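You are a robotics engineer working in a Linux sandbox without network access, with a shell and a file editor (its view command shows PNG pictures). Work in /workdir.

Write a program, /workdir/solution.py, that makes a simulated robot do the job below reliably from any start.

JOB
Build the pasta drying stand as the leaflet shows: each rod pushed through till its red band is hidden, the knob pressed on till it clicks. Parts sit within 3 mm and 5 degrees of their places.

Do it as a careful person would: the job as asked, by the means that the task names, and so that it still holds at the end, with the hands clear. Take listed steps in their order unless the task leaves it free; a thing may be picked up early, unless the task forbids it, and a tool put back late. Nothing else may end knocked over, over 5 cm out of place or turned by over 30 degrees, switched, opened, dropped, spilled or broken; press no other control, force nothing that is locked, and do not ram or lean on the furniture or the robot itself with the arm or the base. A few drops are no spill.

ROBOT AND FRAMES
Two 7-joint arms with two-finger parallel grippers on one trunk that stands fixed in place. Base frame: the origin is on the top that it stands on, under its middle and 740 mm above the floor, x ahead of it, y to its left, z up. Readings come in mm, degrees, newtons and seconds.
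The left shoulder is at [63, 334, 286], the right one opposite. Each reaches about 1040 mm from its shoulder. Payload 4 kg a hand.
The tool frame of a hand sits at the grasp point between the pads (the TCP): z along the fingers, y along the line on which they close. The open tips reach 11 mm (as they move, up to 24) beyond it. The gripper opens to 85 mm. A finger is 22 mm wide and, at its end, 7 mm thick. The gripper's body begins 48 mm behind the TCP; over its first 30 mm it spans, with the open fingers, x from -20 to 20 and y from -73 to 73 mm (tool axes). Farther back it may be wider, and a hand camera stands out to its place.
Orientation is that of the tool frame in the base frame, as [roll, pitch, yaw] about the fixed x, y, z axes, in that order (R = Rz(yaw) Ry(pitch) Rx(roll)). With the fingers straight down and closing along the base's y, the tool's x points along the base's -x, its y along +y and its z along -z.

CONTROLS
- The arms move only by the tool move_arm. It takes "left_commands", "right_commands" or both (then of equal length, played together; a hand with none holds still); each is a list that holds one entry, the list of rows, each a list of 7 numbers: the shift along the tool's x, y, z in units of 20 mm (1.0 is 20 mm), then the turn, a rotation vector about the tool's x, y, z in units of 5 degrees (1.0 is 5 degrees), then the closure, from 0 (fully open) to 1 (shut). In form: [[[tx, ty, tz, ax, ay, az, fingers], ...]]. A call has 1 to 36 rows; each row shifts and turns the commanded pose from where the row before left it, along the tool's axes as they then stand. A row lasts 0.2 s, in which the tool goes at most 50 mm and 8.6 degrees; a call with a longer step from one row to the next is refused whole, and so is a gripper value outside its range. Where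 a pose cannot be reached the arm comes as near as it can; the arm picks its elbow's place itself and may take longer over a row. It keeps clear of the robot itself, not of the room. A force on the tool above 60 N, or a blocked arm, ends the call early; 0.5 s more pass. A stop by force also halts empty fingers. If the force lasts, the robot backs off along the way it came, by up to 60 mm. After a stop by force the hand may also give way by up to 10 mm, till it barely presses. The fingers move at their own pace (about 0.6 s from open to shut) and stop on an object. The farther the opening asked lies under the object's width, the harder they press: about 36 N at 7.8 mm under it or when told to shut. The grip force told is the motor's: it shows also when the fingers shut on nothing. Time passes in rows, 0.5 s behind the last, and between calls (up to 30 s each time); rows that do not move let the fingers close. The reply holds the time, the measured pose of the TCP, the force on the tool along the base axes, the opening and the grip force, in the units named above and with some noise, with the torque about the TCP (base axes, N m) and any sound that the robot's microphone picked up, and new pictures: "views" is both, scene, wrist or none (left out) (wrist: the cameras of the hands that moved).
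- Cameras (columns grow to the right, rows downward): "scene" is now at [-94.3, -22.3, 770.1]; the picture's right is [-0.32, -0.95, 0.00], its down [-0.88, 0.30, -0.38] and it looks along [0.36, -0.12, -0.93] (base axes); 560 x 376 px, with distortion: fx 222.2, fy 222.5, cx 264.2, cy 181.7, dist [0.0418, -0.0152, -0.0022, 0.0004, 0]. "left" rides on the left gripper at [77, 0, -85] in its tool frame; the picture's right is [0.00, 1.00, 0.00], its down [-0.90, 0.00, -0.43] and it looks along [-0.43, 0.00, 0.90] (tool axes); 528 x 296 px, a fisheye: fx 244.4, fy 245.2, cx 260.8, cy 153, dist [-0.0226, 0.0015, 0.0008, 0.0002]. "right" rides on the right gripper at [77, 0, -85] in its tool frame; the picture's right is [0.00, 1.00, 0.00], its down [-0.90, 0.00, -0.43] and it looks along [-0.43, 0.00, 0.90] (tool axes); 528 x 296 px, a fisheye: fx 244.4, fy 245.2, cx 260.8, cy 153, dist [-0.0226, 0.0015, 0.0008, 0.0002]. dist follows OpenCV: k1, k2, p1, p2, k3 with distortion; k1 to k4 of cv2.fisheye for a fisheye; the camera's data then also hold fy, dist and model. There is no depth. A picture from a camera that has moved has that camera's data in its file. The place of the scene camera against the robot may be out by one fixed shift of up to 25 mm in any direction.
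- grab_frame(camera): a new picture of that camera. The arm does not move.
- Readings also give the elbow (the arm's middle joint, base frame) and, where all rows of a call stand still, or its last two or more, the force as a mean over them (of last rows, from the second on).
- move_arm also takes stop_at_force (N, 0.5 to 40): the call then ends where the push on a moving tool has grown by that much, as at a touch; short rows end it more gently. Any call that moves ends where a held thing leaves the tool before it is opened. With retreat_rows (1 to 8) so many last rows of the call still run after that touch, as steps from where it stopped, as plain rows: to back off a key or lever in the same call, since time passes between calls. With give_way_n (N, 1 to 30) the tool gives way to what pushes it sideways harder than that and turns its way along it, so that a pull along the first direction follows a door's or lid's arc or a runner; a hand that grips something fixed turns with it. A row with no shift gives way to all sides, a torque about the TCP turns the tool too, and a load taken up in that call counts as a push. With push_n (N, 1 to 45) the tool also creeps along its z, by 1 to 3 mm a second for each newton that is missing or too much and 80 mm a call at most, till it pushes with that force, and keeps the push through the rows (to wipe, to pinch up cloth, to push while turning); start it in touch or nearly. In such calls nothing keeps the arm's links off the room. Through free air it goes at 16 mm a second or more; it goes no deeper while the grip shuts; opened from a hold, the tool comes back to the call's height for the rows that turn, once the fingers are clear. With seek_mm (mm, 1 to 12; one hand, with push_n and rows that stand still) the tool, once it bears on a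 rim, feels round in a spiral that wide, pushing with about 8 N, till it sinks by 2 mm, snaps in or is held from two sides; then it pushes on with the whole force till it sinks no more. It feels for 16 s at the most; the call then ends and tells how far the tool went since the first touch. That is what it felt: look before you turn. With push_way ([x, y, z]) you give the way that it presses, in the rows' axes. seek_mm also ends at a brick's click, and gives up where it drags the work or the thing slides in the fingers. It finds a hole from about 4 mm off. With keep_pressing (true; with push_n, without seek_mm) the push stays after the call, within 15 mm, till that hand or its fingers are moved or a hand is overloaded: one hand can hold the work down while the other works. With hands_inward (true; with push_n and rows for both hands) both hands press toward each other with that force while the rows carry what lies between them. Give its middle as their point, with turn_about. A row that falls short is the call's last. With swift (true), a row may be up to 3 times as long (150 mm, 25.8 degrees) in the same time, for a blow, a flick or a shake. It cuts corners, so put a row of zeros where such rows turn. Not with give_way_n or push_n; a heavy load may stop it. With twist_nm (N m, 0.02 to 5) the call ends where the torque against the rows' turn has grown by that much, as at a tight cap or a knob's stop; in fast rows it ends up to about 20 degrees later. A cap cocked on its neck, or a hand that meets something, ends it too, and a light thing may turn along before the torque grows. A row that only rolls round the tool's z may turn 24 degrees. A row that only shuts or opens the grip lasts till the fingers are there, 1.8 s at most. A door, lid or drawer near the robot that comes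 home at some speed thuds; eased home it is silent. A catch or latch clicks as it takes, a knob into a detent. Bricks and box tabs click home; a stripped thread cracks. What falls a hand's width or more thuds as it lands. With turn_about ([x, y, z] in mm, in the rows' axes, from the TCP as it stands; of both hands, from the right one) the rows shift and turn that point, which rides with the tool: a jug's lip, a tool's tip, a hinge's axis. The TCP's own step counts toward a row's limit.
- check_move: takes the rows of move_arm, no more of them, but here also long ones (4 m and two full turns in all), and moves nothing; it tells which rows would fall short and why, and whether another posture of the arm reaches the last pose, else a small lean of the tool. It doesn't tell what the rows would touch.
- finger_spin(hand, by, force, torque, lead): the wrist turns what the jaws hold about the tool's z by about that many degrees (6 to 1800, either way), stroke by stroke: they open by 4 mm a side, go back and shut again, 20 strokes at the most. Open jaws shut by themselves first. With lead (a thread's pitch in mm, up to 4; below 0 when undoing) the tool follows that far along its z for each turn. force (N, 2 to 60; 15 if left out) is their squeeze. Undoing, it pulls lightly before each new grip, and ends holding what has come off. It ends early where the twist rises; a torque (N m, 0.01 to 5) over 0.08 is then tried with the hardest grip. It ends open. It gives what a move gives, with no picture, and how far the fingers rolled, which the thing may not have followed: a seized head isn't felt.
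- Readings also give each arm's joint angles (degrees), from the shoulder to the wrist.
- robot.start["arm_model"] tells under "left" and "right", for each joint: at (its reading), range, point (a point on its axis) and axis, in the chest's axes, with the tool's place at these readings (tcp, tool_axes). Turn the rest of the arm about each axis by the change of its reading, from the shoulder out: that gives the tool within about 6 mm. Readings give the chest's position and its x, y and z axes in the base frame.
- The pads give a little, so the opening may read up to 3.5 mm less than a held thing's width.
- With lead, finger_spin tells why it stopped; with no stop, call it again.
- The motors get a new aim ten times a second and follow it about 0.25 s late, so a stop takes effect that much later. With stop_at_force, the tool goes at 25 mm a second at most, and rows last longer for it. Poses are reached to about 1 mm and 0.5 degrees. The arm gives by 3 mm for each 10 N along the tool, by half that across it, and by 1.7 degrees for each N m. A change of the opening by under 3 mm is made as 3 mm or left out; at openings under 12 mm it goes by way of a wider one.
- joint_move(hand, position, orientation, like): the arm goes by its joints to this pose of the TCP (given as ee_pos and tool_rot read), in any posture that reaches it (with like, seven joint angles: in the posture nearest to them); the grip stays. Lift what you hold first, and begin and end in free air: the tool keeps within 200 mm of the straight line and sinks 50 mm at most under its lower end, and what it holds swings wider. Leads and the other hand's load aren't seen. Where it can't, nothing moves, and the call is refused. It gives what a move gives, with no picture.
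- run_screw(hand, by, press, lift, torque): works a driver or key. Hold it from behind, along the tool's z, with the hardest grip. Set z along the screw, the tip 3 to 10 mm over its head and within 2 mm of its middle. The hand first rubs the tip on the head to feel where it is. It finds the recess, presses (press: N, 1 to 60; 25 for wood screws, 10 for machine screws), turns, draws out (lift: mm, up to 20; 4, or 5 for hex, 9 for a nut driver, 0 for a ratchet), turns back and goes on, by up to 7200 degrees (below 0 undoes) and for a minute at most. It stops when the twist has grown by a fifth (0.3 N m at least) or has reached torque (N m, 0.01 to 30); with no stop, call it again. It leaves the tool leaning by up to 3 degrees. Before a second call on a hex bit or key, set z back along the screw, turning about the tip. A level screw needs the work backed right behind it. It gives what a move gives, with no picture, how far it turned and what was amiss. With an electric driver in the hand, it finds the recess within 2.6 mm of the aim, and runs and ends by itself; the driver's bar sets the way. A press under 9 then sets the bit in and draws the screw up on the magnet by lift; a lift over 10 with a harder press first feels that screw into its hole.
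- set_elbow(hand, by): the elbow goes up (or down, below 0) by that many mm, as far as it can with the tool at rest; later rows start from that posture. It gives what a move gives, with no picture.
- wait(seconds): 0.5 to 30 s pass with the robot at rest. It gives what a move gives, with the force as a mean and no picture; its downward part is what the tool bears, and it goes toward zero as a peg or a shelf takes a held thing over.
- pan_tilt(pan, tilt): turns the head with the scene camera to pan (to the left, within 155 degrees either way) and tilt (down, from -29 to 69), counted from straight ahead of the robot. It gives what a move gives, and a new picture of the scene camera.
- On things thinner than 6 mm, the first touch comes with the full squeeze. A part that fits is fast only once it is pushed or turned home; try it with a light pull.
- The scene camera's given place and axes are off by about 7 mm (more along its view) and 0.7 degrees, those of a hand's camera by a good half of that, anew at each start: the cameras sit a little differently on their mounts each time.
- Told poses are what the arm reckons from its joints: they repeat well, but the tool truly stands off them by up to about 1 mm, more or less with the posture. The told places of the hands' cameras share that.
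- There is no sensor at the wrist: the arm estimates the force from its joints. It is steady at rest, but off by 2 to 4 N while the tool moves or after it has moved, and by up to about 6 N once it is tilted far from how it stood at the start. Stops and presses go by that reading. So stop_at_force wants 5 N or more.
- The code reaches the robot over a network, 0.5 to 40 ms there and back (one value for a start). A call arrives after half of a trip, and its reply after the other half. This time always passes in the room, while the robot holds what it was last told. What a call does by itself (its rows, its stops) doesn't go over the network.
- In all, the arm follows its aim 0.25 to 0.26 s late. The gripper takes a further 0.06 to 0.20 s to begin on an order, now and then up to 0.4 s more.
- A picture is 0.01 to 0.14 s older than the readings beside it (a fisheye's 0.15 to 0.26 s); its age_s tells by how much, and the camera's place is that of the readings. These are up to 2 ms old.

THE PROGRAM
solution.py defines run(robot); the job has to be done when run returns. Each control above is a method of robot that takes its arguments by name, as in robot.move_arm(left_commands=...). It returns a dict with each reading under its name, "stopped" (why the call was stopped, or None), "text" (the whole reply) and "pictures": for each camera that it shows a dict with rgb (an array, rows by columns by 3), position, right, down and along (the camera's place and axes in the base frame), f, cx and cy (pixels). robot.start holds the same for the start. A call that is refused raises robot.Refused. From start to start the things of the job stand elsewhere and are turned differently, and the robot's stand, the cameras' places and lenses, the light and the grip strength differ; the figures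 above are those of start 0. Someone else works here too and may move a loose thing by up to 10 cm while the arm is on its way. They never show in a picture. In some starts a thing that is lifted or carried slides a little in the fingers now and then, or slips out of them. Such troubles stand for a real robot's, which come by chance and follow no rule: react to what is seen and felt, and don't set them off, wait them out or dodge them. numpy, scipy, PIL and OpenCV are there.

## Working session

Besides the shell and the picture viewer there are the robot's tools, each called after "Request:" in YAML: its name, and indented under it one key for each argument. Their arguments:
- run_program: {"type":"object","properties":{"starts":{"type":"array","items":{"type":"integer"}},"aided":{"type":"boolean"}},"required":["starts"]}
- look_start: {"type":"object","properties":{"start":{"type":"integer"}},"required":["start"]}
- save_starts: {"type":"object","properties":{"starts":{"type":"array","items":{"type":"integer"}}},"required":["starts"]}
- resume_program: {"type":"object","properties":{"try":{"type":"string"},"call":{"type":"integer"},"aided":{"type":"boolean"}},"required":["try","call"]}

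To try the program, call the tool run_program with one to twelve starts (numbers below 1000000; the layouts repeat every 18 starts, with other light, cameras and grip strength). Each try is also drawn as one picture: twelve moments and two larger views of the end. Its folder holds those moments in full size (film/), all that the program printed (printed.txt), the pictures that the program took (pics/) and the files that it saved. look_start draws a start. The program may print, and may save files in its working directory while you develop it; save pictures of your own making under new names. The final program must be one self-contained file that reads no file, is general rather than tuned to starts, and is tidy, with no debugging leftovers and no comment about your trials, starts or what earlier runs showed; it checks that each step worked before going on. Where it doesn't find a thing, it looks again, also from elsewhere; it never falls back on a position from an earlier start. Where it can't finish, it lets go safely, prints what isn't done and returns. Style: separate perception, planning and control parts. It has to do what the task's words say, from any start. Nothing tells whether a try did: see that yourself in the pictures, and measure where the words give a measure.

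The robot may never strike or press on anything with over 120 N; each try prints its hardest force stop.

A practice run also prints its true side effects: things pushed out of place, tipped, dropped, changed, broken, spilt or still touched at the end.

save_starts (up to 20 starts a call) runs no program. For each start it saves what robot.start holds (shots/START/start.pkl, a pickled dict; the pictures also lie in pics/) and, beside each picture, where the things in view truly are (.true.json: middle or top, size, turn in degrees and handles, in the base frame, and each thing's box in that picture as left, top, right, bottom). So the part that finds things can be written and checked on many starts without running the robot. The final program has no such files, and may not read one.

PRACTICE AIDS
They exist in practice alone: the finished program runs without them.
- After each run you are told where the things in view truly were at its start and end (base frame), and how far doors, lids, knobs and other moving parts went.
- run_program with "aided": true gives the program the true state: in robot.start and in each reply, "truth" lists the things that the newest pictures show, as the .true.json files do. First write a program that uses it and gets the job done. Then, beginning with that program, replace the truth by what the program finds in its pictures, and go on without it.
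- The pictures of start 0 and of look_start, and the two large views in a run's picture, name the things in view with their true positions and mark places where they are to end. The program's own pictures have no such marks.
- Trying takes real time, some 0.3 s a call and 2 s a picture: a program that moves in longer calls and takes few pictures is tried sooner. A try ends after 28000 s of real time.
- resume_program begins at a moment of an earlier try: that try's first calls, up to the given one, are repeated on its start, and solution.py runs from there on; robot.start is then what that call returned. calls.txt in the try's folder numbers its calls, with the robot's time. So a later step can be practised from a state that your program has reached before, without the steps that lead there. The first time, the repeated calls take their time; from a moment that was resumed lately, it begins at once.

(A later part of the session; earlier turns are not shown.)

Request:
run_program:
  starts: [2,3]

```text
start 2: the program ran to its end; ended at 124 s after 58 calls; force stops 0; side effects: none; picture: runs/011_start2/film.png
truly, at the start (base frame, mm): lower foot bar middle [248.0, -190.0, 15.0], turned 75.0 degrees; upper foot bar middle [216.0, 62.0, 15.0], turned 170.0 degrees; drilled post middle [319.0, 162.0, 27.0], turned 90.0 degrees; drying rod middle [325.0, -657.0, 18.0], turned 180.0 degrees; drying rod middle [325.0, -626.0, 18.0], turned -180.0 degrees; drying rod middle [325.0, -597.0, 18.0], turned -180.0 degrees; drying rod middle [325.0, -568.0, 18.0], turned -180.0 degrees; drying rod middle [325.0, -541.0, 18.0], turned 180.0 degrees; drying rod middle [325.0, -512.0, 18.0], turned 180.0 degrees; drying rod middle [325.0, -483.0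, 18.0], turned 180.0 degrees; drying rod middle [326.0, -734.0, 6.0], turned -6.0 degrees; drying rod middle [440.0, -312.0, 6.0], turned 67.0 degrees; acorn knob middle [455.0, -64.0, 17.0], turned 45.0 degrees; leaflet middle [-26.0, -618.0, 133.0], turned 103.0 degrees
truly, at the end (base frame, mm): lower foot bar middle [294.0, -94.0, 15.0], turned -30.0 degrees; upper foot bar middle [294.0, -94.0, 15.0], turned 60.0 degrees; drilled post middle [319.0, 162.0, 27.0], turned 90.0 degrees; drying rod middle [325.0, -657.0, 18.0], turned 180.0 degrees; drying rod middle [325.0, -626.0, 18.0], turned -180.0 degrees; drying rod middle [325.0, -597.0, 18.0], turned -180.0 degrees; drying rod middle [325.0, -568.0, 18.0], turned -180.0 degrees; drying rod middle [325.0, -541.0, 18.0], turned 180.0 degrees; drying rod middle [325.0, -512.0, 18.0], turned 180.0 degrees; drying rod middle [325.0, -483.0, 18.0], turned 180.0 degrees; drying rod middle [326.0, -734.0, 6.0], turned -6.0 degrees; drying rod middle [440.0, -312.0, 6.0], turned 67.0 degrees; acorn knob middle [455.0, -64.0, 17.0], turned 45.0 degrees; brood frame middle [235.0, 711.0, 65.0], turned 90.0 degrees; honey frame middle [235.0, 749.0, 65.0], turned 90.0 degrees; feeder trough middle [235.0, 787.0, 65.0], turned 90.0 degrees
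== checkpoint survey time 24.6
site [294. -93.   0.]
== checkpoint clear_site time 24.6
check lower foot bar [-1.1 -1.2  0. ] [[88, 0, 28, 0, 0], [76, 0, 28, 0, 0]]
grip lower foot bar 50.0 [0.6 0.5 0.7] (0.37564977421808904, 0.15111719387472916)
hold lower foot bar [-0.08 -0.02 -0.18] [-0.15 -0.16 -0.24] 0.76
down None [ 1.3 -0.7  1.2] 0.6435216634594028
== checkpoint lay_lower_bar time 79.4
check upper foot bar [-0.2  1.3 -0. ] [[90, 0, 28, 0, 0], [74, 0, 27, 0, 0]]
grip upper foot bar 50.0 [-0.6  1.   0.6] (0.3314424799444626, 0.20497210519923806)
upper [ 0.1  -0.37 60.52] [-0.44 -0.13 -0.33] 0.6071428571428571 0.47297297297297297 [0.93 0.54 0.5  0.47 0.23 0.19]
upper [ 0.2  -0.19 22.4 ] [-0.25 -0.27 -0.2 ] 0.6904761904761905 0.6148648648648649 [0.93 0.54 0.5  0.47 0.21 0.19]
upper [-0.21 -0.35 18.28] [-0.01  0.09 -0.18] 0.7023809523809523 0.5878378378378378 [0.93 0.54 0.49 0.46 0.21 0.19]
14 None [-0.7 -0.4 -2.4] [ 0.2  0.1 13.9] 0
11 None [ 0.7 -0.3 -2.9] [ 0.1  0.4 11. ] 0
8 None [ 0.9 -0.5 -2.6] [ 0.1 -0.1  8.2] 0
5 None [-0.2  0.3 -1.6] [-0.   0.2  5.1] 0
2 None [ 0.1  0.7 -1.5] [0.1 0.5 2.3] 0
0 None [-0.2  0.9 -1.4] [0.1 0.4 0.2] 0
-2 None [-1.1  0.7  3.8] [-0.  -0.  -0.6] 0
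laid [ 0.01  0.3  -0.06] [-0.96  0.14 -0.27] 0.773109243697479 0.6081081081081081
== checkpoint lay_upper_bar time 124.2

start 3: the program ran to its end; ended at 126 s after 62 calls; force stops 0; side effects: none; picture: runs/011_start3/film.png
truly, at the start (base frame, mm): lower foot bar middle [222.0, -181.0, 15.0], turned -70.0 degrees; upper foot bar middle [270.0, 72.0, 15.0], turned -7.0 degrees; drilled post middle [319.0, 162.0, 27.0], turned 90.0 degrees; drying rod middle [325.0, -657.0, 18.0], turned 180.0 degrees; drying rod middle [325.0, -626.0, 18.0], turned -180.0 degrees; drying rod middle [325.0, -597.0, 18.0], turned -180.0 degrees; drying rod middle [325.0, -568.0, 18.0], turned -180.0 degrees; drying rod middle [325.0, -541.0, 18.0], turned 180.0 degrees; drying rod middle [325.0, -512.0, 18.0], turned 180.0 degrees; drying rod middle [325.0, -483.0, 18.0], turned 180.0 degrees; drying rod middle [325.0, -454.0, 18.0], turned 180.0 degrees; drying rod middle [325.0, -425.0, 18.0], turned -180.0 degrees; acorn knob middle [367.0, -293.0, 17.0], turned -21.0 degrees
truly, at the end (base frame, mm): lower foot bar middle [308.0, -96.0, 15.0], turned 150.0 degrees; upper foot bar middle [308.0, -96.0, 15.0], turned -120.0 degrees; drilled post middle [319.0, 162.0, 27.0], turned 90.0 degrees; drying rod middle [325.0, -657.0, 18.0], turned 180.0 degrees; drying rod middle [325.0, -626.0, 18.0], turned -180.0 degrees; drying rod middle [325.0, -597.0, 18.0], turned -180.0 degrees; drying rod middle [325.0, -568.0, 18.0], turned -180.0 degrees; drying rod middle [325.0, -541.0, 18.0], turned 180.0 degrees; drying rod middle [325.0, -512.0, 18.0], turned 180.0 degrees; drying rod middle [325.0, -483.0, 18.0], turned 180.0 degrees; drying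 rod middle [325.0, -454.0, 18.0], turned 180.0 degrees; drying rod middle [325.0, -425.0, 18.0], turned 180.0 degrees; acorn knob middle [367.0, -293.0, 17.0], turned -21.0 degrees; brood frame middle [235.0, 711.0, 65.0], turned 90.0 degrees
== checkpoint survey time 30.6
site [309. -96.   0.]
== checkpoint clear_site time 30.6
check lower foot bar [-0.6  2.1 -0. ] [[88, 0, 28, 0, 0], [80, 0, 28, 0, 0]]
grip lower foot bar 50.0 [1.4 0.5 1.5] (0.5833742778319595, 0.30378482155003694)
hold lower foot bar [0.95 0.62 0.31] [-0.15  0.11  0.24] 0.67
down None [ 2.1 -0.1  0.4] -0.047115043556978264
== checkpoint lay_lower_bar time 81.0
check upper foot bar [ 0.5 -1.4 -0. ] [[90, 0, 28, 0, 0], [74, 0, 28, 0, 0]]
grip upper foot bar 50.0 [ 1.9 -2.   3.7] (0.5701928328960283, 0.20298494273942938)
upper [ 0.79 -1.57 55.35] [-0.12 -4.76 -0.  ] 0.5742574257425742 0.5202702702702703 [0.97 0.54 0.51 0.53 0.25 0.19]
upper [ 0.17 -1.03 22.44] [0.14 0.16 0.07] 0.5742574257425742 0.6083916083916084 [0.96 0.54 0.51 0.55 0.24 0.2 ]
upper [ 0.21  1.07 18.82] [ 0.18  0.15 -0.03] 0.57 0.6293706293706294 [0.96 0.54 0.5  0.55 0.24 0.19]
14 None [-0.2 -2.5 -3.5] [ 0.4  0.4 14.3] 0
11 None [ 0.8 -2.5 -1.7] [ 0.4  0.5 11.8] 0
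8 None [ 0.7 -1.9 -2.7] [0.5 0.4 8.7] 0
5 None [ 1.9 -1.6 -3.6] [0.2 0.7 5.7] 0
2 None [-0.2 -1.7 -1.9] [0.2 0.6 2.7] 0
0 None [ 2.4 -0.6 -2.2] [-0.3  0.   0.7] 0
-2 None [ 0.  -2.7 -2. ] [-0.1 -0.1 -0.6] 0
laid [-0.45  0.1   0.18] [-0.14  0.22 -0.03] 0.6764705882352942 0.7062937062937062
== checkpoint lay_upper_bar time 126.1
```

```bash
cd /workdir && for d in runs/011_*; do echo $d; cat $d/printed.txt; done
```

```text
runs/011_start2
== checkpoint survey time 24.6
site [294. -93.   0.]
== checkpoint clear_site time 24.6
check lower foot bar [-1.1 -1.2  0. ] [[88, 0, 28, 0, 0], [76, 0, 28, 0, 0]]
grip lower foot bar 50.0 [0.6 0.5 0.7] (0.37564977421808904, 0.15111719387472916)
hold lower foot bar [-0.08 -0.02 -0.18] [-0.15 -0.16 -0.24] 0.76
down None [ 1.3 -0.7  1.2] 0.6435216634594028
== checkpoint lay_lower_bar time 79.4
check upper foot bar [-0.2  1.3 -0. ] [[90, 0, 28, 0, 0], [74, 0, 27, 0, 0]]
grip upper foot bar 50.0 [-0.6  1.   0.6] (0.3314424799444626, 0.20497210519923806)
upper [ 0.1  -0.37 60.52] [-0.44 -0.13 -0.33] 0.6071428571428571 0.47297297297297297 [0.93 0.54 0.5  0.47 0.23 0.19]
upper [ 0.2  -0.19 22.4 ] [-0.25 -0.27 -0.2 ] 0.6904761904761905 0.6148648648648649 [0.93 0.54 0.5  0.47 0.21 0.19]
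upper [-0.21 -0.35 18.28] [-0.01  0.09 -0.18] 0.7023809523809523 0.5878378378378378 [0.93 0.54 0.49 0.46 0.21 0.19]
14 None [-0.7 -0.4 -2.4] [ 0.2  0.1 13.9] 0
11 None [ 0.7 -0.3 -2.9] [ 0.1  0.4 11. ] 0
8 None [ 0.9 -0.5 -2.6] [ 0.1 -0.1  8.2] 0
5 None [-0.2  0.3 -1.6] [-0.   0.2  5.1] 0
2 None [ 0.1  0.7 -1.5] [0.1 0.5 2.3] 0
0 None [-0.2  0.9 -1.4] [0.1 0.4 0.2] 0
-2 None [-1.1  0.7  3.8] [-0.  -0.  -0.6] 0
laid [ 0.01  0.3  -0.06] [-0.96  0.14 -0.27] 0.773109243697479 0.6081081081081081
== checkpoint lay_upper_bar time 124.2
runs/011_start3
== checkpoint survey time 30.6
site [309. -96.   0.]
== checkpoint clear_site time 30.6
check lower foot bar [-0.6  2.1 -0. ] [[88, 0, 28, 0, 0], [80, 0, 28, 0, 0]]
grip lower foot bar 50.0 [1.4 0.5 1.5] (0.5833742778319595, 0.30378482155003694)
hold lower foot bar [0.95 0.62 0.31] [-0.15  0.11  0.24] 0.67
down None [ 2.1 -0.1  0.4] -0.047115043556978264
== checkpoint lay_lower_bar time 81.0
check upper foot bar [ 0.5 -1.4 -0. ] [[90, 0, 28, 0, 0], [74, 0, 28, 0, 0]]
grip upper foot bar 50.0 [ 1.9 -2.   3.7] (0.5701928328960283, 0.20298494273942938)
upper [ 0.79 -1.57 55.35] [-0.12 -4.76 -0.  ] 0.5742574257425742 0.5202702702702703 [0.97 0.54 0.51 0.53 0.25 0.19]
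upper [ 0.17 -1.03 22.44] [0.14 0.16 0.07] 0.5742574257425742 0.6083916083916084 [0.96 0.54 0.51 0.55 0.24 0.2 ]
upper [ 0.21  1.07 18.82] [ 0.18  0.15 -0.03] 0.57 0.6293706293706294 [0.96 0.54 0.5  0.55 0.24 0.19]
14 None [-0.2 -2.5 -3.5] [ 0.4  0.4 14.3] 0
11 None [ 0.8 -2.5 -1.7] [ 0.4  0.5 11.8] 0
8 None [ 0.7 -1.9 -2.7] [0.5 0.4 8.7] 0
5 None [ 1.9 -1.6 -3.6] [0.2 0.7 5.7] 0
2 None [-0.2 -1.7 -1.9] [0.2 0.6 2.7] 0
0 None [ 2.4 -0.6 -2.2] [-0.3  0.   0.7] 0
-2 None [ 0.  -2.7 -2. ] [-0.1 -0.1 -0.6] 0
laid [-0.45  0.1   0.18] [-0.14  0.22 -0.03] 0.6764705882352942 0.7062937062937062
== checkpoint lay_upper_bar time 126.1
```

```bash
cd /workdir && ls && wc -l src/*.py && cat dev.py solution.py && cat src/a_head.py src/b_parts.py
```

```text
__pycache__
c1.py
data.py
dev.py
fake.py
lib0.py
m1.py
m2.py
meas.py
mont.py
pics
runs
shots
solution.py
src
start0
t1.py
t2.py
t3.py
t4.py
t5.py
tmp
v1.py
  104 src/a_head.py
  196 src/b_parts.py
   92 src/c1_view.py
  175 src/c2_fit.py
  287 src/c3_find.py
   93 src/d_kin.py
  180 src/e_space.py
  269 src/f_plan.py
  164 src/g_hand.py
  196 src/h_job.py
 1756 total
import glob
exec(compile(''.join(open(f).read() for f in sorted(glob.glob('/workdir/src/*.py'))),'/workdir/tmp/all.py','exec'))
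open('/workdir/tmp/all.py','w').write(''.join(open(f).read() for f in sorted(glob.glob('/workdir/src/*.py'))))
import pickle,time
np.set_printoptions(precision=2,suppress=True,linewidth=170)
import sys,types,traceback
_m=types.ModuleType('sol'); _m.__dict__.update(globals()); sys.modules['sol']=_m
for _k,_v in list(globals().items()):
    if isinstance(_v,type) and _v.__module__ in (__name__,'builtins') and _v.__name__==_k and _k in open('/workdir/tmp/all.py').read() and ('class '+_k) in open('/workdir/tmp/all.py').read(): _v.__module__='sol'
def checkpoint(job,name):
    r=job.rig.robot; job.rig.robot=None; rd=job.rig.reading; job.rig.reading={k:v for k,v in rd.items() if k!='pictures'}
    pickle.dump(job,open(name+'.pkl','wb')); job.rig.robot=r
    print('== checkpoint',name,'time',rd['time'])
def restore(robot,path):
    job=pickle.load(open(path,'rb')); job.rig.robot=robot; return job
exec(open('/workdir/dev.py').read())
def run(robot):
    job=Builder(robot)
    for step in (job.survey,job.clear_site,job.lay_lower_bar,job.lay_upper_bar):
        step(); checkpoint(job,step.__name__)
"""Builds the pasta drying stand with two arms.

The order is the leaflet's: lower foot bar, upper foot bar, post, the nine rods
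from the bottom up, knob.  Lengths are in mm and angles in degrees; a pose is a
4x4 matrix in the base frame.

Parts of this file:
  geometry    poses, and the shapes of the kit's parts
  perception  finding parts in pictures and fitting their outlines
  planning    kinematics, clearances, paths, grips and places
  control     moving the arms, and the steps of the job with their checks
"""
import copy
import itertools

import cv2
import numpy as np
from scipy import linalg, ndimage
from scipy.sparse import csgraph
from scipy.spatial.transform import Rotation

# =============================================================================
# Geometry
# =============================================================================

X, Y, Z = np.eye(3)


def unit(v):
    v = np.asarray(v, float)
    return v / (np.linalg.norm(v, axis=-1, keepdims=True) + 1e-12)


def heading(azimuth):
    """The level direction at this azimuth."""
    return np.array([np.cos(np.radians(azimuth)), np.sin(np.radians(azimuth)), 0.0])


def azimuth_of(v):
    return float(np.degrees(np.arctan2(v[1], v[0])))


def wrap(angle, period=360.0):
    return (angle + period / 2) % period - period / 2


def rotation(vector):
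    return Rotation.from_rotvec(np.radians(vector)).as_matrix()


def rotation_vector(matrix):
    return np.degrees(Rotation.from_matrix(matrix).as_rotvec())


def pose(position=(0, 0, 0), axes=None):
    result = np.eye(4)
    result[:3, 3] = position
    if axes is not None:
        result[:3, :3] = axes
    return result


def frame(position, z, x):
    """The pose with this z axis whose x axis is nearest to the given one."""
    z = unit(z)
    x = unit(x - z * np.dot(x, z))
    return pose(position, np.column_stack([x, np.cross(z, x), z]))


def inverse(T):
    return pose(-T[:3, :3].T @ T[:3, 3], T[:3, :3].T)


def apply(T, points):
    return np.asarray(points, float) @ T[:3, :3].T + T[:3, 3]


def shifted(T, offset):
    return pose(offset) @ T


def turned(T, vector, about):
    """The pose turned by a rotation vector (base axes) about a point."""
    return pose(about, rotation(vector)) @ pose(-np.asarray(about, float)) @ T


def separation(A, B):
    """Distance and angle between two poses."""
    return (float(np.linalg.norm(A[:3, 3] - B[:3, 3])),
            float(np.linalg.norm(rotation_vector(A[:3, :3].T @ B[:3, :3]))))


def between(A, B, share):
    turn = rotation_vector(B[:3, :3] @ A[:3, :3].T)
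    return pose(A[:3, 3] + share * (B[:3, 3] - A[:3, 3]), rotation(share * turn) @ A[:3, :3])


def segment_distances(points, starts, ends):
    """Distance of each point (rows) from each segment (columns)."""
    run = ends - starts
    offset = points[..., None, :] - starts
    share = np.clip((offset * run).sum(-1) / ((run * run).sum(-1) + 1e-9), 0, 1)
    return np.linalg.norm(offset - share[..., None] * run, axis=-1)



# =============================================================================
# Geometry: the parts of the kit
# =============================================================================
# An outline is an array with a row for each sample of a visible edge: its place,
# the edge's direction, the way out of the part, and the kind of edge.

KINDS = RIM, TIP, HOLLOW, BAND, BROWN = range(5)


def edge_rows(points, tangents, outward, kind):
    points = np.reshape(points, (-1, 3))
    return np.column_stack([points, np.broadcast_to(tangents, points.shape),
                            np.broadcast_to(outward, points.shape), np.full(len(points), kind)])


def straight_edge(start, end, outward, kind=RIM, spacing=6.0):
    start, run = np.array(start, float), np.subtract(end, start)
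    count = max(2, int(np.linalg.norm(run) / spacing))
    shares = (np.arange(count) + 0.7) / (count + 0.4)
    return edge_rows(start + shares[:, None] * run, unit(run), outward, kind)


def ring(count, phase=0.0):
    """Unit vectors round the z axis."""
    angles = np.radians(phase + np.arange(count) * 360 / count)
    return np.column_stack([np.cos(angles), np.sin(angles), np.zeros(count)])


def prism_outline(profile, half_width, eye, kind=RIM, spacing=6.0):
    """Silhouette of a profile (x, z, counter-clockwise) that is drawn out along y."""
    corners = np.insert(np.array(profile, float), 1, 0, axis=1)
    ends = np.roll(corners, -1, axis=0)
    normals = unit(np.cross(Y, ends - corners))
    facing = ((eye - corners) * normals).sum(1) > 0
    edges = []
    for i, (start, end) in enumerate(zip(corners, ends)):
        for side in (-Y, Y):
            if (eye @ side > half_width) != facing[i]:
                edges.append(straight_edge(start + half_width * side, end + half_width * side,
                                           normals[i] + side, kind, spacing))
        if facing[i] != facing[i - 1] and np.cross(normals[i - 1], normals[i])[1] < 0:
            edges.append(straight_edge(start - half_width * Y, start + half_width * Y,
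                                       normals[i] + normals[i - 1], kind, spacing / 1.5))
    return edges


def cylinder_outline(radius, low, high, eye, kind=RIM, spacing=6.0):
    spread = np.degrees(np.arccos(radius / max(np.hypot(*eye[:2]), radius)))
    sides = [heading(azimuth_of(eye) + way * spread) for way in (-1, 1)]
    return [straight_edge(radius * side + low * Z, radius * side + high * Z, side, kind, spacing)
            for side in sides]


def face_outline(radius, height, way, eye, kind=RIM):
    """The silhouette's share of a cylinder's end face, which looks along way * z."""
    radial = np.array([heading(azimuth_of(eye) + turn) for turn in range(-55, 56, 11)])
    if way * (eye[2] - height) > 0:
        radial = -radial
    return edge_rows(radius * radial + height * Z, np.cross(Z, radial), radial + way * Z, kind)


def ball_outline(radius, centre, eye, count, kind=RIM):
    line = eye - centre
    share = min(radius / np.linalg.norm(line), 1.0)
    axes = frame(centre, line, Z + 0.01 * X)[:3, :3]
    radial = ring(count) @ axes.T
    points = centre + radius * (share * axes[:, 2] + np.sqrt(1 - share ** 2) * radial)
    return edge_rows(points, np.cross(axes[:, 2], radial), radial, kind)


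class Part:
    """A part and its pose: in the base frame, or in the tool frame of the hand that holds it."""

    name = "part"
    middle = np.zeros(3)
    width = 0.0                 # between the fingers
    capsules = ()               # rows of start, end and radius that cover it

    def __init__(self, place):
        self.pose = place
        self.carrier = None     # the side of that hand
        self.rating = 0.0       # how well its outline fitted when it was found

    @property
    def centre(self):
        return apply(self.pose, self.middle)

    def capsules_at(self, place):
        own = np.array(self.capsules, float)
        return np.column_stack([apply(place, own[:, :3]), apply(place, own[:, 3:6]), own[:, 6]])


class Bar(Part):
    """A foot bar: origin under its middle, x along it."""

    LENGTH, WIDTH, HEIGHT = 260.0, 50.0, 30.0
    middle, width = 15.0 * Z, WIDTH
    capsules = [(-117, y, 15, 117, y, 15, 16) for y in (-10.5, 10.5)]

    def outline(self, eye):
        edges = prism_outline(self.profile, self.WIDTH / 2, eye)
        height, half = self.mortise
        if eye[2] > height:
            for across, along in ((X, Y), (-X, Y), (Y, X), (-Y, X)):
                centre, run = half * across + height * Z, 0.8 * half * along
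                edges.append(straight_edge(centre - run, centre + run, -across, HOLLOW, 2.0))
        return np.vstack(edges)


class LowerBar(Bar):
    name = "lower foot bar"
    profile = [(-130, 0), (130, 0), (130, 20.3), (109.5, 30), (26, 30), (26, 15), (-26, 15),
               (-26, 30), (-109.5, 30), (-130, 20.3)]
    mortise = 15.0, np.array([12.3, 7.3, 0])


class UpperBar(Bar):
    name = "upper foot bar"
    profile = [(-130, 0), (-26, 0), (-26, 15), (26, 15), (26, 0), (130, 0), (130, 20.3),
               (109.5, 30), (-109.5, 30), (-130, 20.3)]
    mortise = 30.0, np.array([7.3, 12.3, 0])


class Post(Part):
    """The post: origin in its shoulder, z up it, x along the tenon's long side."""

    name = "post"
    RADIUS, LENGTH, TENON, PIN, BORE = 19.0, 300.0, 28.0, 15.0, 6.25
    middle, width = 143.5 * Z, 2 * RADIUS
    capsules = [(0, 0, 12, 0, 0, 288, 20), (0, 0, -17, 0, 0, 0, 13), (0, 0, 300, 0, 0, 310, 6)]
    holes = [frame((122.5 + 20 * i) * Z, heading(20 * i), Z) for i in range(9)]

    def outline(self, eye):
        top = self.LENGTH
        edges = cylinder_outline(self.RADIUS, 3, top - 5, eye, spacing=5.0)
        edges += [face_outline(self.RADIUS, 0, -1, eye)]
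        edges += cylinder_outline(5.0, top + 2, top + 10, eye, spacing=2.0)
        tenon = [(-12, -self.TENON), (12, -self.TENON), (12, -2), (-12, -2)]
        tenon = np.vstack(prism_outline(tenon, 7.0, eye, TIP, 3.0))
        edges.append(tenon[tenon[:, 2] < -3])
        around = ring(14)
        for hole, way in itertools.product(self.holes, (-1, 1)):
            axis, centre = way * hole[:3, 2], hole[:3, 3]
            if unit(eye - centre - self.RADIUS * axis) @ axis > 0.55:
                side = np.cross(Z, axis)
                radial = around[:, :1] * side + around[:, 1:2] * Z
                along = around[:, :1] * Z - around[:, 1:2] * side
                depth = np.sqrt(self.RADIUS ** 2 - (self.BORE * around[:, :1]) ** 2)
                along = along + axis * self.BORE * around[:, :1] * around[:, 1:2] / depth
                edges.append(edge_rows(centre + self.BORE * radial + depth * axis, along,
                                       -radial, HOLLOW))
        return np.vstack(edges)


class Rod(Part):
    """A drying rod: origin in its middle, z along it."""

    name = "rod"
    RADIUS, HALF, BAND = 6.0, 150.0, 18.8
    width = 2 * RADIUS
    capsules = [(0, 0, -144, 0, 0, 144, 6)]

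    def outline(self, eye):
        edges = []
        front = np.array([heading(azimuth_of(eye) + turn) for turn in range(-36, 37, 18)])
        for way in (-1, 1):
            edges += cylinder_outline(self.RADIUS, way * 22, way * 143, eye)
            edges.append(edge_rows(self.RADIUS * front + way * self.BAND * Z, np.cross(Z, front),
                                   -way * Z, BAND))
            tip = ball_outline(self.RADIUS, way * (self.HALF - self.RADIUS) * Z, eye, 16, TIP)
            edges.append(tip[way * tip[:, 2] > self.HALF - self.RADIUS + 1])
        return np.vstack(edges)


class Knob(Part):
    """The knob: origin in the middle of its ball, z from the socket to the top."""

    name = "knob"
    RADIUS, NECK, DEPTH = 17.0, 12.5, 25.0
    width = 2 * RADIUS
    capsules = [(0, 0, 0, 0, 0, 0, 17), (0, 0, -15, 0, 0, -15, 14)]

    def outline(self, eye):
        ball = ball_outline(self.RADIUS, np.zeros(3), eye, 36, BROWN)
        neck = np.vstack([*cylinder_outline(self.NECK, -self.DEPTH, -12, eye, BROWN, 2.0),
                          face_outline(self.NECK, -self.DEPTH, -1, eye, BROWN)])
        stem = np.linspace(-self.DEPTH + 4, -10, 4)[:, None] * Z

        def sight_gaps(rows, centres):
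            rays = unit(rows[:, None, :3] - eye)
            return np.linalg.norm(np.cross(centres - eye, rays), axis=-1).min(1)

        return np.vstack([ball[sight_gaps(ball, stem) > self.NECK + 1.5],
                          neck[sight_gaps(neck, np.zeros((1, 3))) > self.RADIUS + 0.7]])
```

```bash
cd /workdir && cat src/c1_view.py src/c2_fit.py
```

```text
# =============================================================================
# Perception: pictures
# =============================================================================

class Camera:
    """What has been learnt about a hand's camera."""

    UNKNOWN = np.diag(np.array([4.0, 4.0, 7.0, 0.4, 0.4, 0.4]) ** -2)

    def __init__(self, side):
        self.side = side
        self.mount = np.eye(4)              # where it truly sits, from its told place
        self.certainty = self.UNKNOWN
        self.tint = np.array([-0.17, -0.27])    # the table's log(R/G) and log(B/G)


def ramp(value, zero, one):
    return np.clip((value - zero) / (one - zero), 0, 1)


class View:
    """A picture from a hand's fisheye camera.

    tools holds both hands' poses at that time, and screens are spheres that cover the robot.
    """

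    def __init__(self, picture, camera, tools, screens):
        self.rgb = np.asarray(picture["rgb"], np.float32)
        self.camera, self.tools = camera, tools
        self.told = frame(picture["position"], picture["along"], np.array(picture["right"]))
        self.focal = np.array([picture["f"], picture["fy"]])
        self.centre = np.array([picture["cx"], picture["cy"]])
        self.lens = np.r_[1.0, picture["dist"][:4]]
        self.clear = self.unscreened(screens)
        self.table, self.wood, self.brown, self.red = self.materials()

    @property
    def pose(self):
        return self.told @ self.camera.mount

    @property
    def eye(self):
        return self.pose[:3, 3]

    def pixels(self, local):
        """Pixels of points that are given in the camera's frame."""
        off_axis = np.hypot(local[..., 0], local[..., 1]) + 1e-9
        angle = np.arctan2(off_axis, local[..., 2])
        bent = angle * np.polynomial.polynomial.polyval(np.minimum(angle, 1.6) ** 2, self.lens)
        return local[..., :2] * (bent / off_axis)[..., None] * self.focal + self.centre

    def project(self, points):
        return self.pixels(apply(inverse(self.pose), points))

    def sample(self, image, pixels):
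        """Values of an image of the picture's size at an array of pixels; 0 outside it."""
        grid = np.reshape(pixels, (-1, pixels.shape[-2], 2)).astype(np.float32)
        values = cv2.remap(image, grid, None, cv2.INTER_LINEAR)
        return values.reshape(pixels.shape[:-1] + image.shape[2:])

    def unscreened(self, screens):
        """An image that is 1 where the picture shows something else than the robot."""
        rows, columns = np.indices(self.rgb.shape[:2])
        off_centre = np.hypot(columns - self.centre[0], rows - self.centre[1])
        clear = (off_centre < 1.03 * self.focal[0]).astype(np.uint8)
        clear[:3], clear[-3:], clear[:, :3], clear[:, -3:] = 0, 0, 0, 0
        for *centre, radius in screens:
            eye = apply(inverse(self.pose), centre)
            if np.linalg.norm(eye) > radius + 12 and eye[2] > 0:
                rim = ball_outline(radius, eye, np.zeros(3), 14)[:, :3]
                cv2.fillPoly(clear, [self.pixels(rim).round().astype(np.int32)], 0)
        return clear.astype(np.float32)

    def materials(self):
        """How much each pixel looks like the table, pale wood, brown wood and red paint."""
        logs = np.log(self.rgb + 4)
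        hues = logs[..., [0, 2]] - logs[..., [1]]
        bright = self.rgb[..., 1]
        green = (hues[..., 0] < self.camera.tint[0] + 0.09) & (hues[..., 1] < -0.12) & (bright > 55)
        if green.mean() > 0.12:
            self.camera.tint = np.median(hues[green], axis=0)
        r, b = np.moveaxis(hues - self.camera.tint, -1, 0).astype(np.float32)
        blown = ramp(bright, 235, 250)
        table = ramp(r, 0.14, 0.07) * ramp(b, 0.2, 0.12) * ramp(bright, 14, 24) * (1 - blown)
        wood = (np.maximum(ramp(r, 0.08, 0.16), blown) * ramp(r + 0.5 * b, 0.46, 0.38)
                * ramp(self.rgb[..., 0], 60, 100))
        brown = (ramp(r, 0.36, 0.46) * ramp(r, 0.95, 0.8) * ramp(b, 0.06, -0.02)
                 * ramp(bright, 175, 145))
        red = ramp(r + 2 * np.minimum(b, 0.1), 0.55, 0.75) * ramp(self.rgb[..., 0], 50, 80)
        return [np.float32(image) for image in (table, wood, brown, red)]


# =============================================================================
# Perception: fitting outlines
# =============================================================================

# How far a pose may be from its first guess, as shifts (mm) and turns (degrees).
FIXED = np.full(6, 1e-3)
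FLAT = np.array([10, 10, 0.1, 0.05, 0.05, 6])
LYING = np.array([10, 10, 4, 2.5, 2.5, 6])
LOOSE = np.array([10, 10, 10, 8, 8, 8])
GRIPPED = np.array([4, 0.7, 4, 0.7, 4, 0.7])            # tool axes
ARM_ERROR = np.array([0.5, 0.5, 0.5, 0.1, 0.1, 0.1])

# For each kind of edge, the mix of red, green and blue that drops on the way out.
EDGE_MIX = np.array([[0.8, 0.2, 0], [0.8, 0.2, 0], [0.6, 0.4, 0], [0, 1, 0], [1.6, -1.6, 0]])


def nudge(change, pivot=np.zeros(3)):
    """The small motion with this shift and this turn about the pivot."""
    return shifted(turned(np.eye(4), change[3:6], pivot), change[:3])


class Match:
    """A part's outline in one view, and the edges found near it."""

    def __init__(self, view, part, local_pose, reach, kinds=None):
        """local_pose is the part's pose in the camera's frame; reach is in mm."""
        self.view, self.part = view, part
        rows = part.outline(inverse(local_pose)[:3, 3])
        local = apply(local_pose, rows[:, :3])
        pixels = view.pixels(local)
        shown = view.sample(view.clear, pixels) > 0.9
        if kinds is not None:
            shown &= np.isin(rows[:, 9], kinds)
        rows, local, pixels = rows[shown], local[shown], pixels[shown]
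        self.points, self.kinds = rows[:, :3], rows[:, 9].astype(int)
        along = unit(view.pixels(local + 0.1 * rows[:, 3:6] @ local_pose[:3, :3].T) - pixels)
        outward = view.pixels(local + 0.1 * rows[:, 6:9] @ local_pose[:3, :3].T) - pixels
        normals = along[:, ::-1] * [1, -1]
        self.normals = normals * np.sign((normals * outward).sum(1))[:, None]
        self.edges, self.found = pixels, np.zeros(len(rows), bool)
        if len(rows):
            self.search(pixels, along, np.clip(
                reach * view.focal[0] / np.linalg.norm(local, axis=1), 1.8, 22))

    def search(self, pixels, along, radii):
        view, step = self.view, 0.4
        count = int(radii.max() / step) + 6
        offsets = np.arange(-count, count + 1) * step
        lines = pixels[:, None] + offsets[:, None] * self.normals[:, None]
        colours = sum(view.sample(view.rgb, lines + k * along[:, None]) for k in (-0.8, 0, 0.8)) / 3
        signal = np.einsum("nsc,nc->ns", colours, EDGE_MIX[self.kinds])
        drop = -ndimage.gaussian_filter1d(signal, 0.55 / step, axis=1, order=1) / step

        def inside(image):
            return np.roll(view.sample(image, lines), 5, axis=1)

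        def outside(image):
            return np.roll(view.sample(image, lines), -5, axis=1)

        wood, table = inside(view.wood), outside(view.table)
        rim = wood * np.maximum(1 - 0.85 * outside(view.wood), table)
        fitting = outside(view.clear) * np.choose(self.kinds[:, None], [
            rim, rim, wood * (1 - 0.5 * table), wood * outside(view.red), inside(view.brown)])
        peaks = (drop >= np.roll(drop, 1, axis=1)) & (drop > np.roll(drop, -1, axis=1))
        scores = (peaks * (np.abs(offsets) <= radii[:, None]) * fitting * np.minimum(drop, 45)
                  / (1 + (offsets / radii[:, None]) ** 2))
        rows, best = np.arange(len(pixels)), scores.argmax(1).clip(1, 2 * count - 1)
        before, top, after = (drop[rows, best + k] for k in (-1, 0, 1))
        fine = np.clip(0.5 * (before - after) / np.minimum(before - 2 * top + after, -1e-6), -1, 1)
        self.edges = pixels + (offsets[best] + step * fine)[:, None] * self.normals
        self.found = scores[rows, best] > 4.5

    def misses(self, local_pose):
        """How many pixels each sample lies outside its edge, its place, and the gradient there."""
        local = apply(local_pose, self.points)
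        reach = [(self.view.pixels(local + shift) * self.normals).sum(1)
                 for shift in (0, 0.01 * X, 0.01 * Y, 0.01 * Z)]
        gradient = (np.array(reach[1:]) - reach[0]).T / 0.01
        return reach[0] - (self.edges * self.normals).sum(1), local, gradient


class Fit:
    """Moves parts until their outlines lie on the edges in some views.

    slack tells for each part how uncertain its pose is.  The arm's error in each view and
    the cameras' mounts are estimated along with them.  With calibrate above 0 the mounts are
    kept, and later fits take their variance to be so many times what was found here.
    """

    def __init__(self, slack, views, reach=6.0, calibrate=0):
        self.parts, self.views = list(slack), list(views)
        self.cameras = list(dict.fromkeys(view.camera for view in self.views))
        blocks = [np.diag(np.asarray(slack[part], float) ** -2) for part in self.parts]
        blocks += [np.diag(np.r_[ARM_ERROR, 0.2] ** -2) for _ in self.views]
        blocks += [camera.certainty for camera in self.cameras]
        ends = np.cumsum([len(block) for block in blocks])
        self.slots = {owner: slice(end - len(block), end) for owner, end, block
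                      in zip(self.parts + self.views + self.cameras, ends, blocks)}
        self.prior = linalg.block_diag(*blocks)
        self.change = np.zeros(ends[-1])
        for radius in np.geomspace(reach, 0.6, 4 if reach < 8 else 7):
            self.matches = [Match(view, part, self.local_pose(view, part), radius)
                            for view, part in itertools.product(self.views, self.parts)]
            self.settle(radius)
        self.support = {part: self.agreement(part) for part in self.parts}
        self.covariance = np.linalg.inv(self.information)
        for part in self.parts:
            part.pose = self.moved(part)
        if calibrate:
            for camera in self.cameras:
                slot = self.slots[camera]
                camera.mount = camera.mount @ nudge(self.change[slot])
                camera.certainty = np.linalg.inv(calibrate * self.covariance[slot, slot])

    def pivot(self, part):
        return np.zeros(3) if part.carrier else part.centre

    def moved(self, part):
        return nudge(self.change[self.slots[part]], self.pivot(part)) @ part.pose

    def base_in_camera(self, view, part):
        """The frame that the part's pose is given in, as the camera sees it."""
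        camera = view.pose @ nudge(self.change[self.slots[view.camera]])
        if part.carrier != view.camera.side:
            camera = camera @ nudge(self.change[self.slots[view]])
        return inverse(camera) @ view.tools[part.carrier] if part.carrier else inverse(camera)

    def local_pose(self, view, part):
        return self.base_in_camera(view, part) @ self.moved(part)

    def linearise(self, match):
        """The misses of a match's edges and their derivatives."""
        view, part = match.view, match.part
        misses, local, gradient = (a[match.found] for a in match.misses(self.local_pose(view, part)))
        base = self.base_in_camera(view, part)
        lever = local - apply(base, self.pivot(part) + self.change[self.slots[part]][:3])
        by_camera = -np.hstack([gradient, np.radians(np.cross(local, gradient))])
        J = np.zeros((len(misses), len(self.change)))
        J[:, self.slots[part]] = np.hstack([gradient @ base[:3, :3],
                                            np.radians(np.cross(lever, gradient)) @ base[:3, :3]])
        J[:, self.slots[view.camera]] = by_camera
        J[:, self.slots[view]] = np.column_stack([by_camera * (part.carrier != view.camera.side),
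                                                  np.ones(len(misses))])
        return misses + self.change[self.slots[view]][6], J

    def settle(self, radius):
        misses, J = (np.concatenate(a) for a in zip(*map(self.linearise, self.matches)))
        step = np.zeros(len(self.change))
        for scale in np.geomspace(1 + 1.5 * radius, 0.25 + 0.3 * radius, 8):
            weights = 4 / (1 + ((misses + J @ step) / scale) ** 2) ** 1.5
            self.information = J.T @ (J * weights[:, None]) + self.prior
            step = -np.linalg.solve(self.information,
                                    J.T @ (weights * misses) + self.prior @ self.change)
        self.change += step

    def agreement(self, part):
        """For each kind of edge, how many samples are in view and how many lie on an edge."""
        counts = np.zeros((len(KINDS), 2))
        for match in self.matches:
            if match.part is part:
                good = np.abs(self.linearise(match)[0]) < 0.9
                counts[:, 0] += np.bincount(match.kinds, minlength=len(KINDS))
                counts[:, 1] += np.bincount(match.kinds[match.found][good], minlength=len(KINDS))
        return counts

    def share(self, part, *kinds):
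        """The share of a part's visible outline that lies on edges; low if little is visible."""
        shown, good = self.support[part][list(kinds) or slice(None)].sum(0)
        return good / (shown + 3)

    def doubt(self, part):
        """Standard deviations of a part's shifts and turns."""
        return np.sqrt(np.diag(self.covariance)[self.slots[part]])
```

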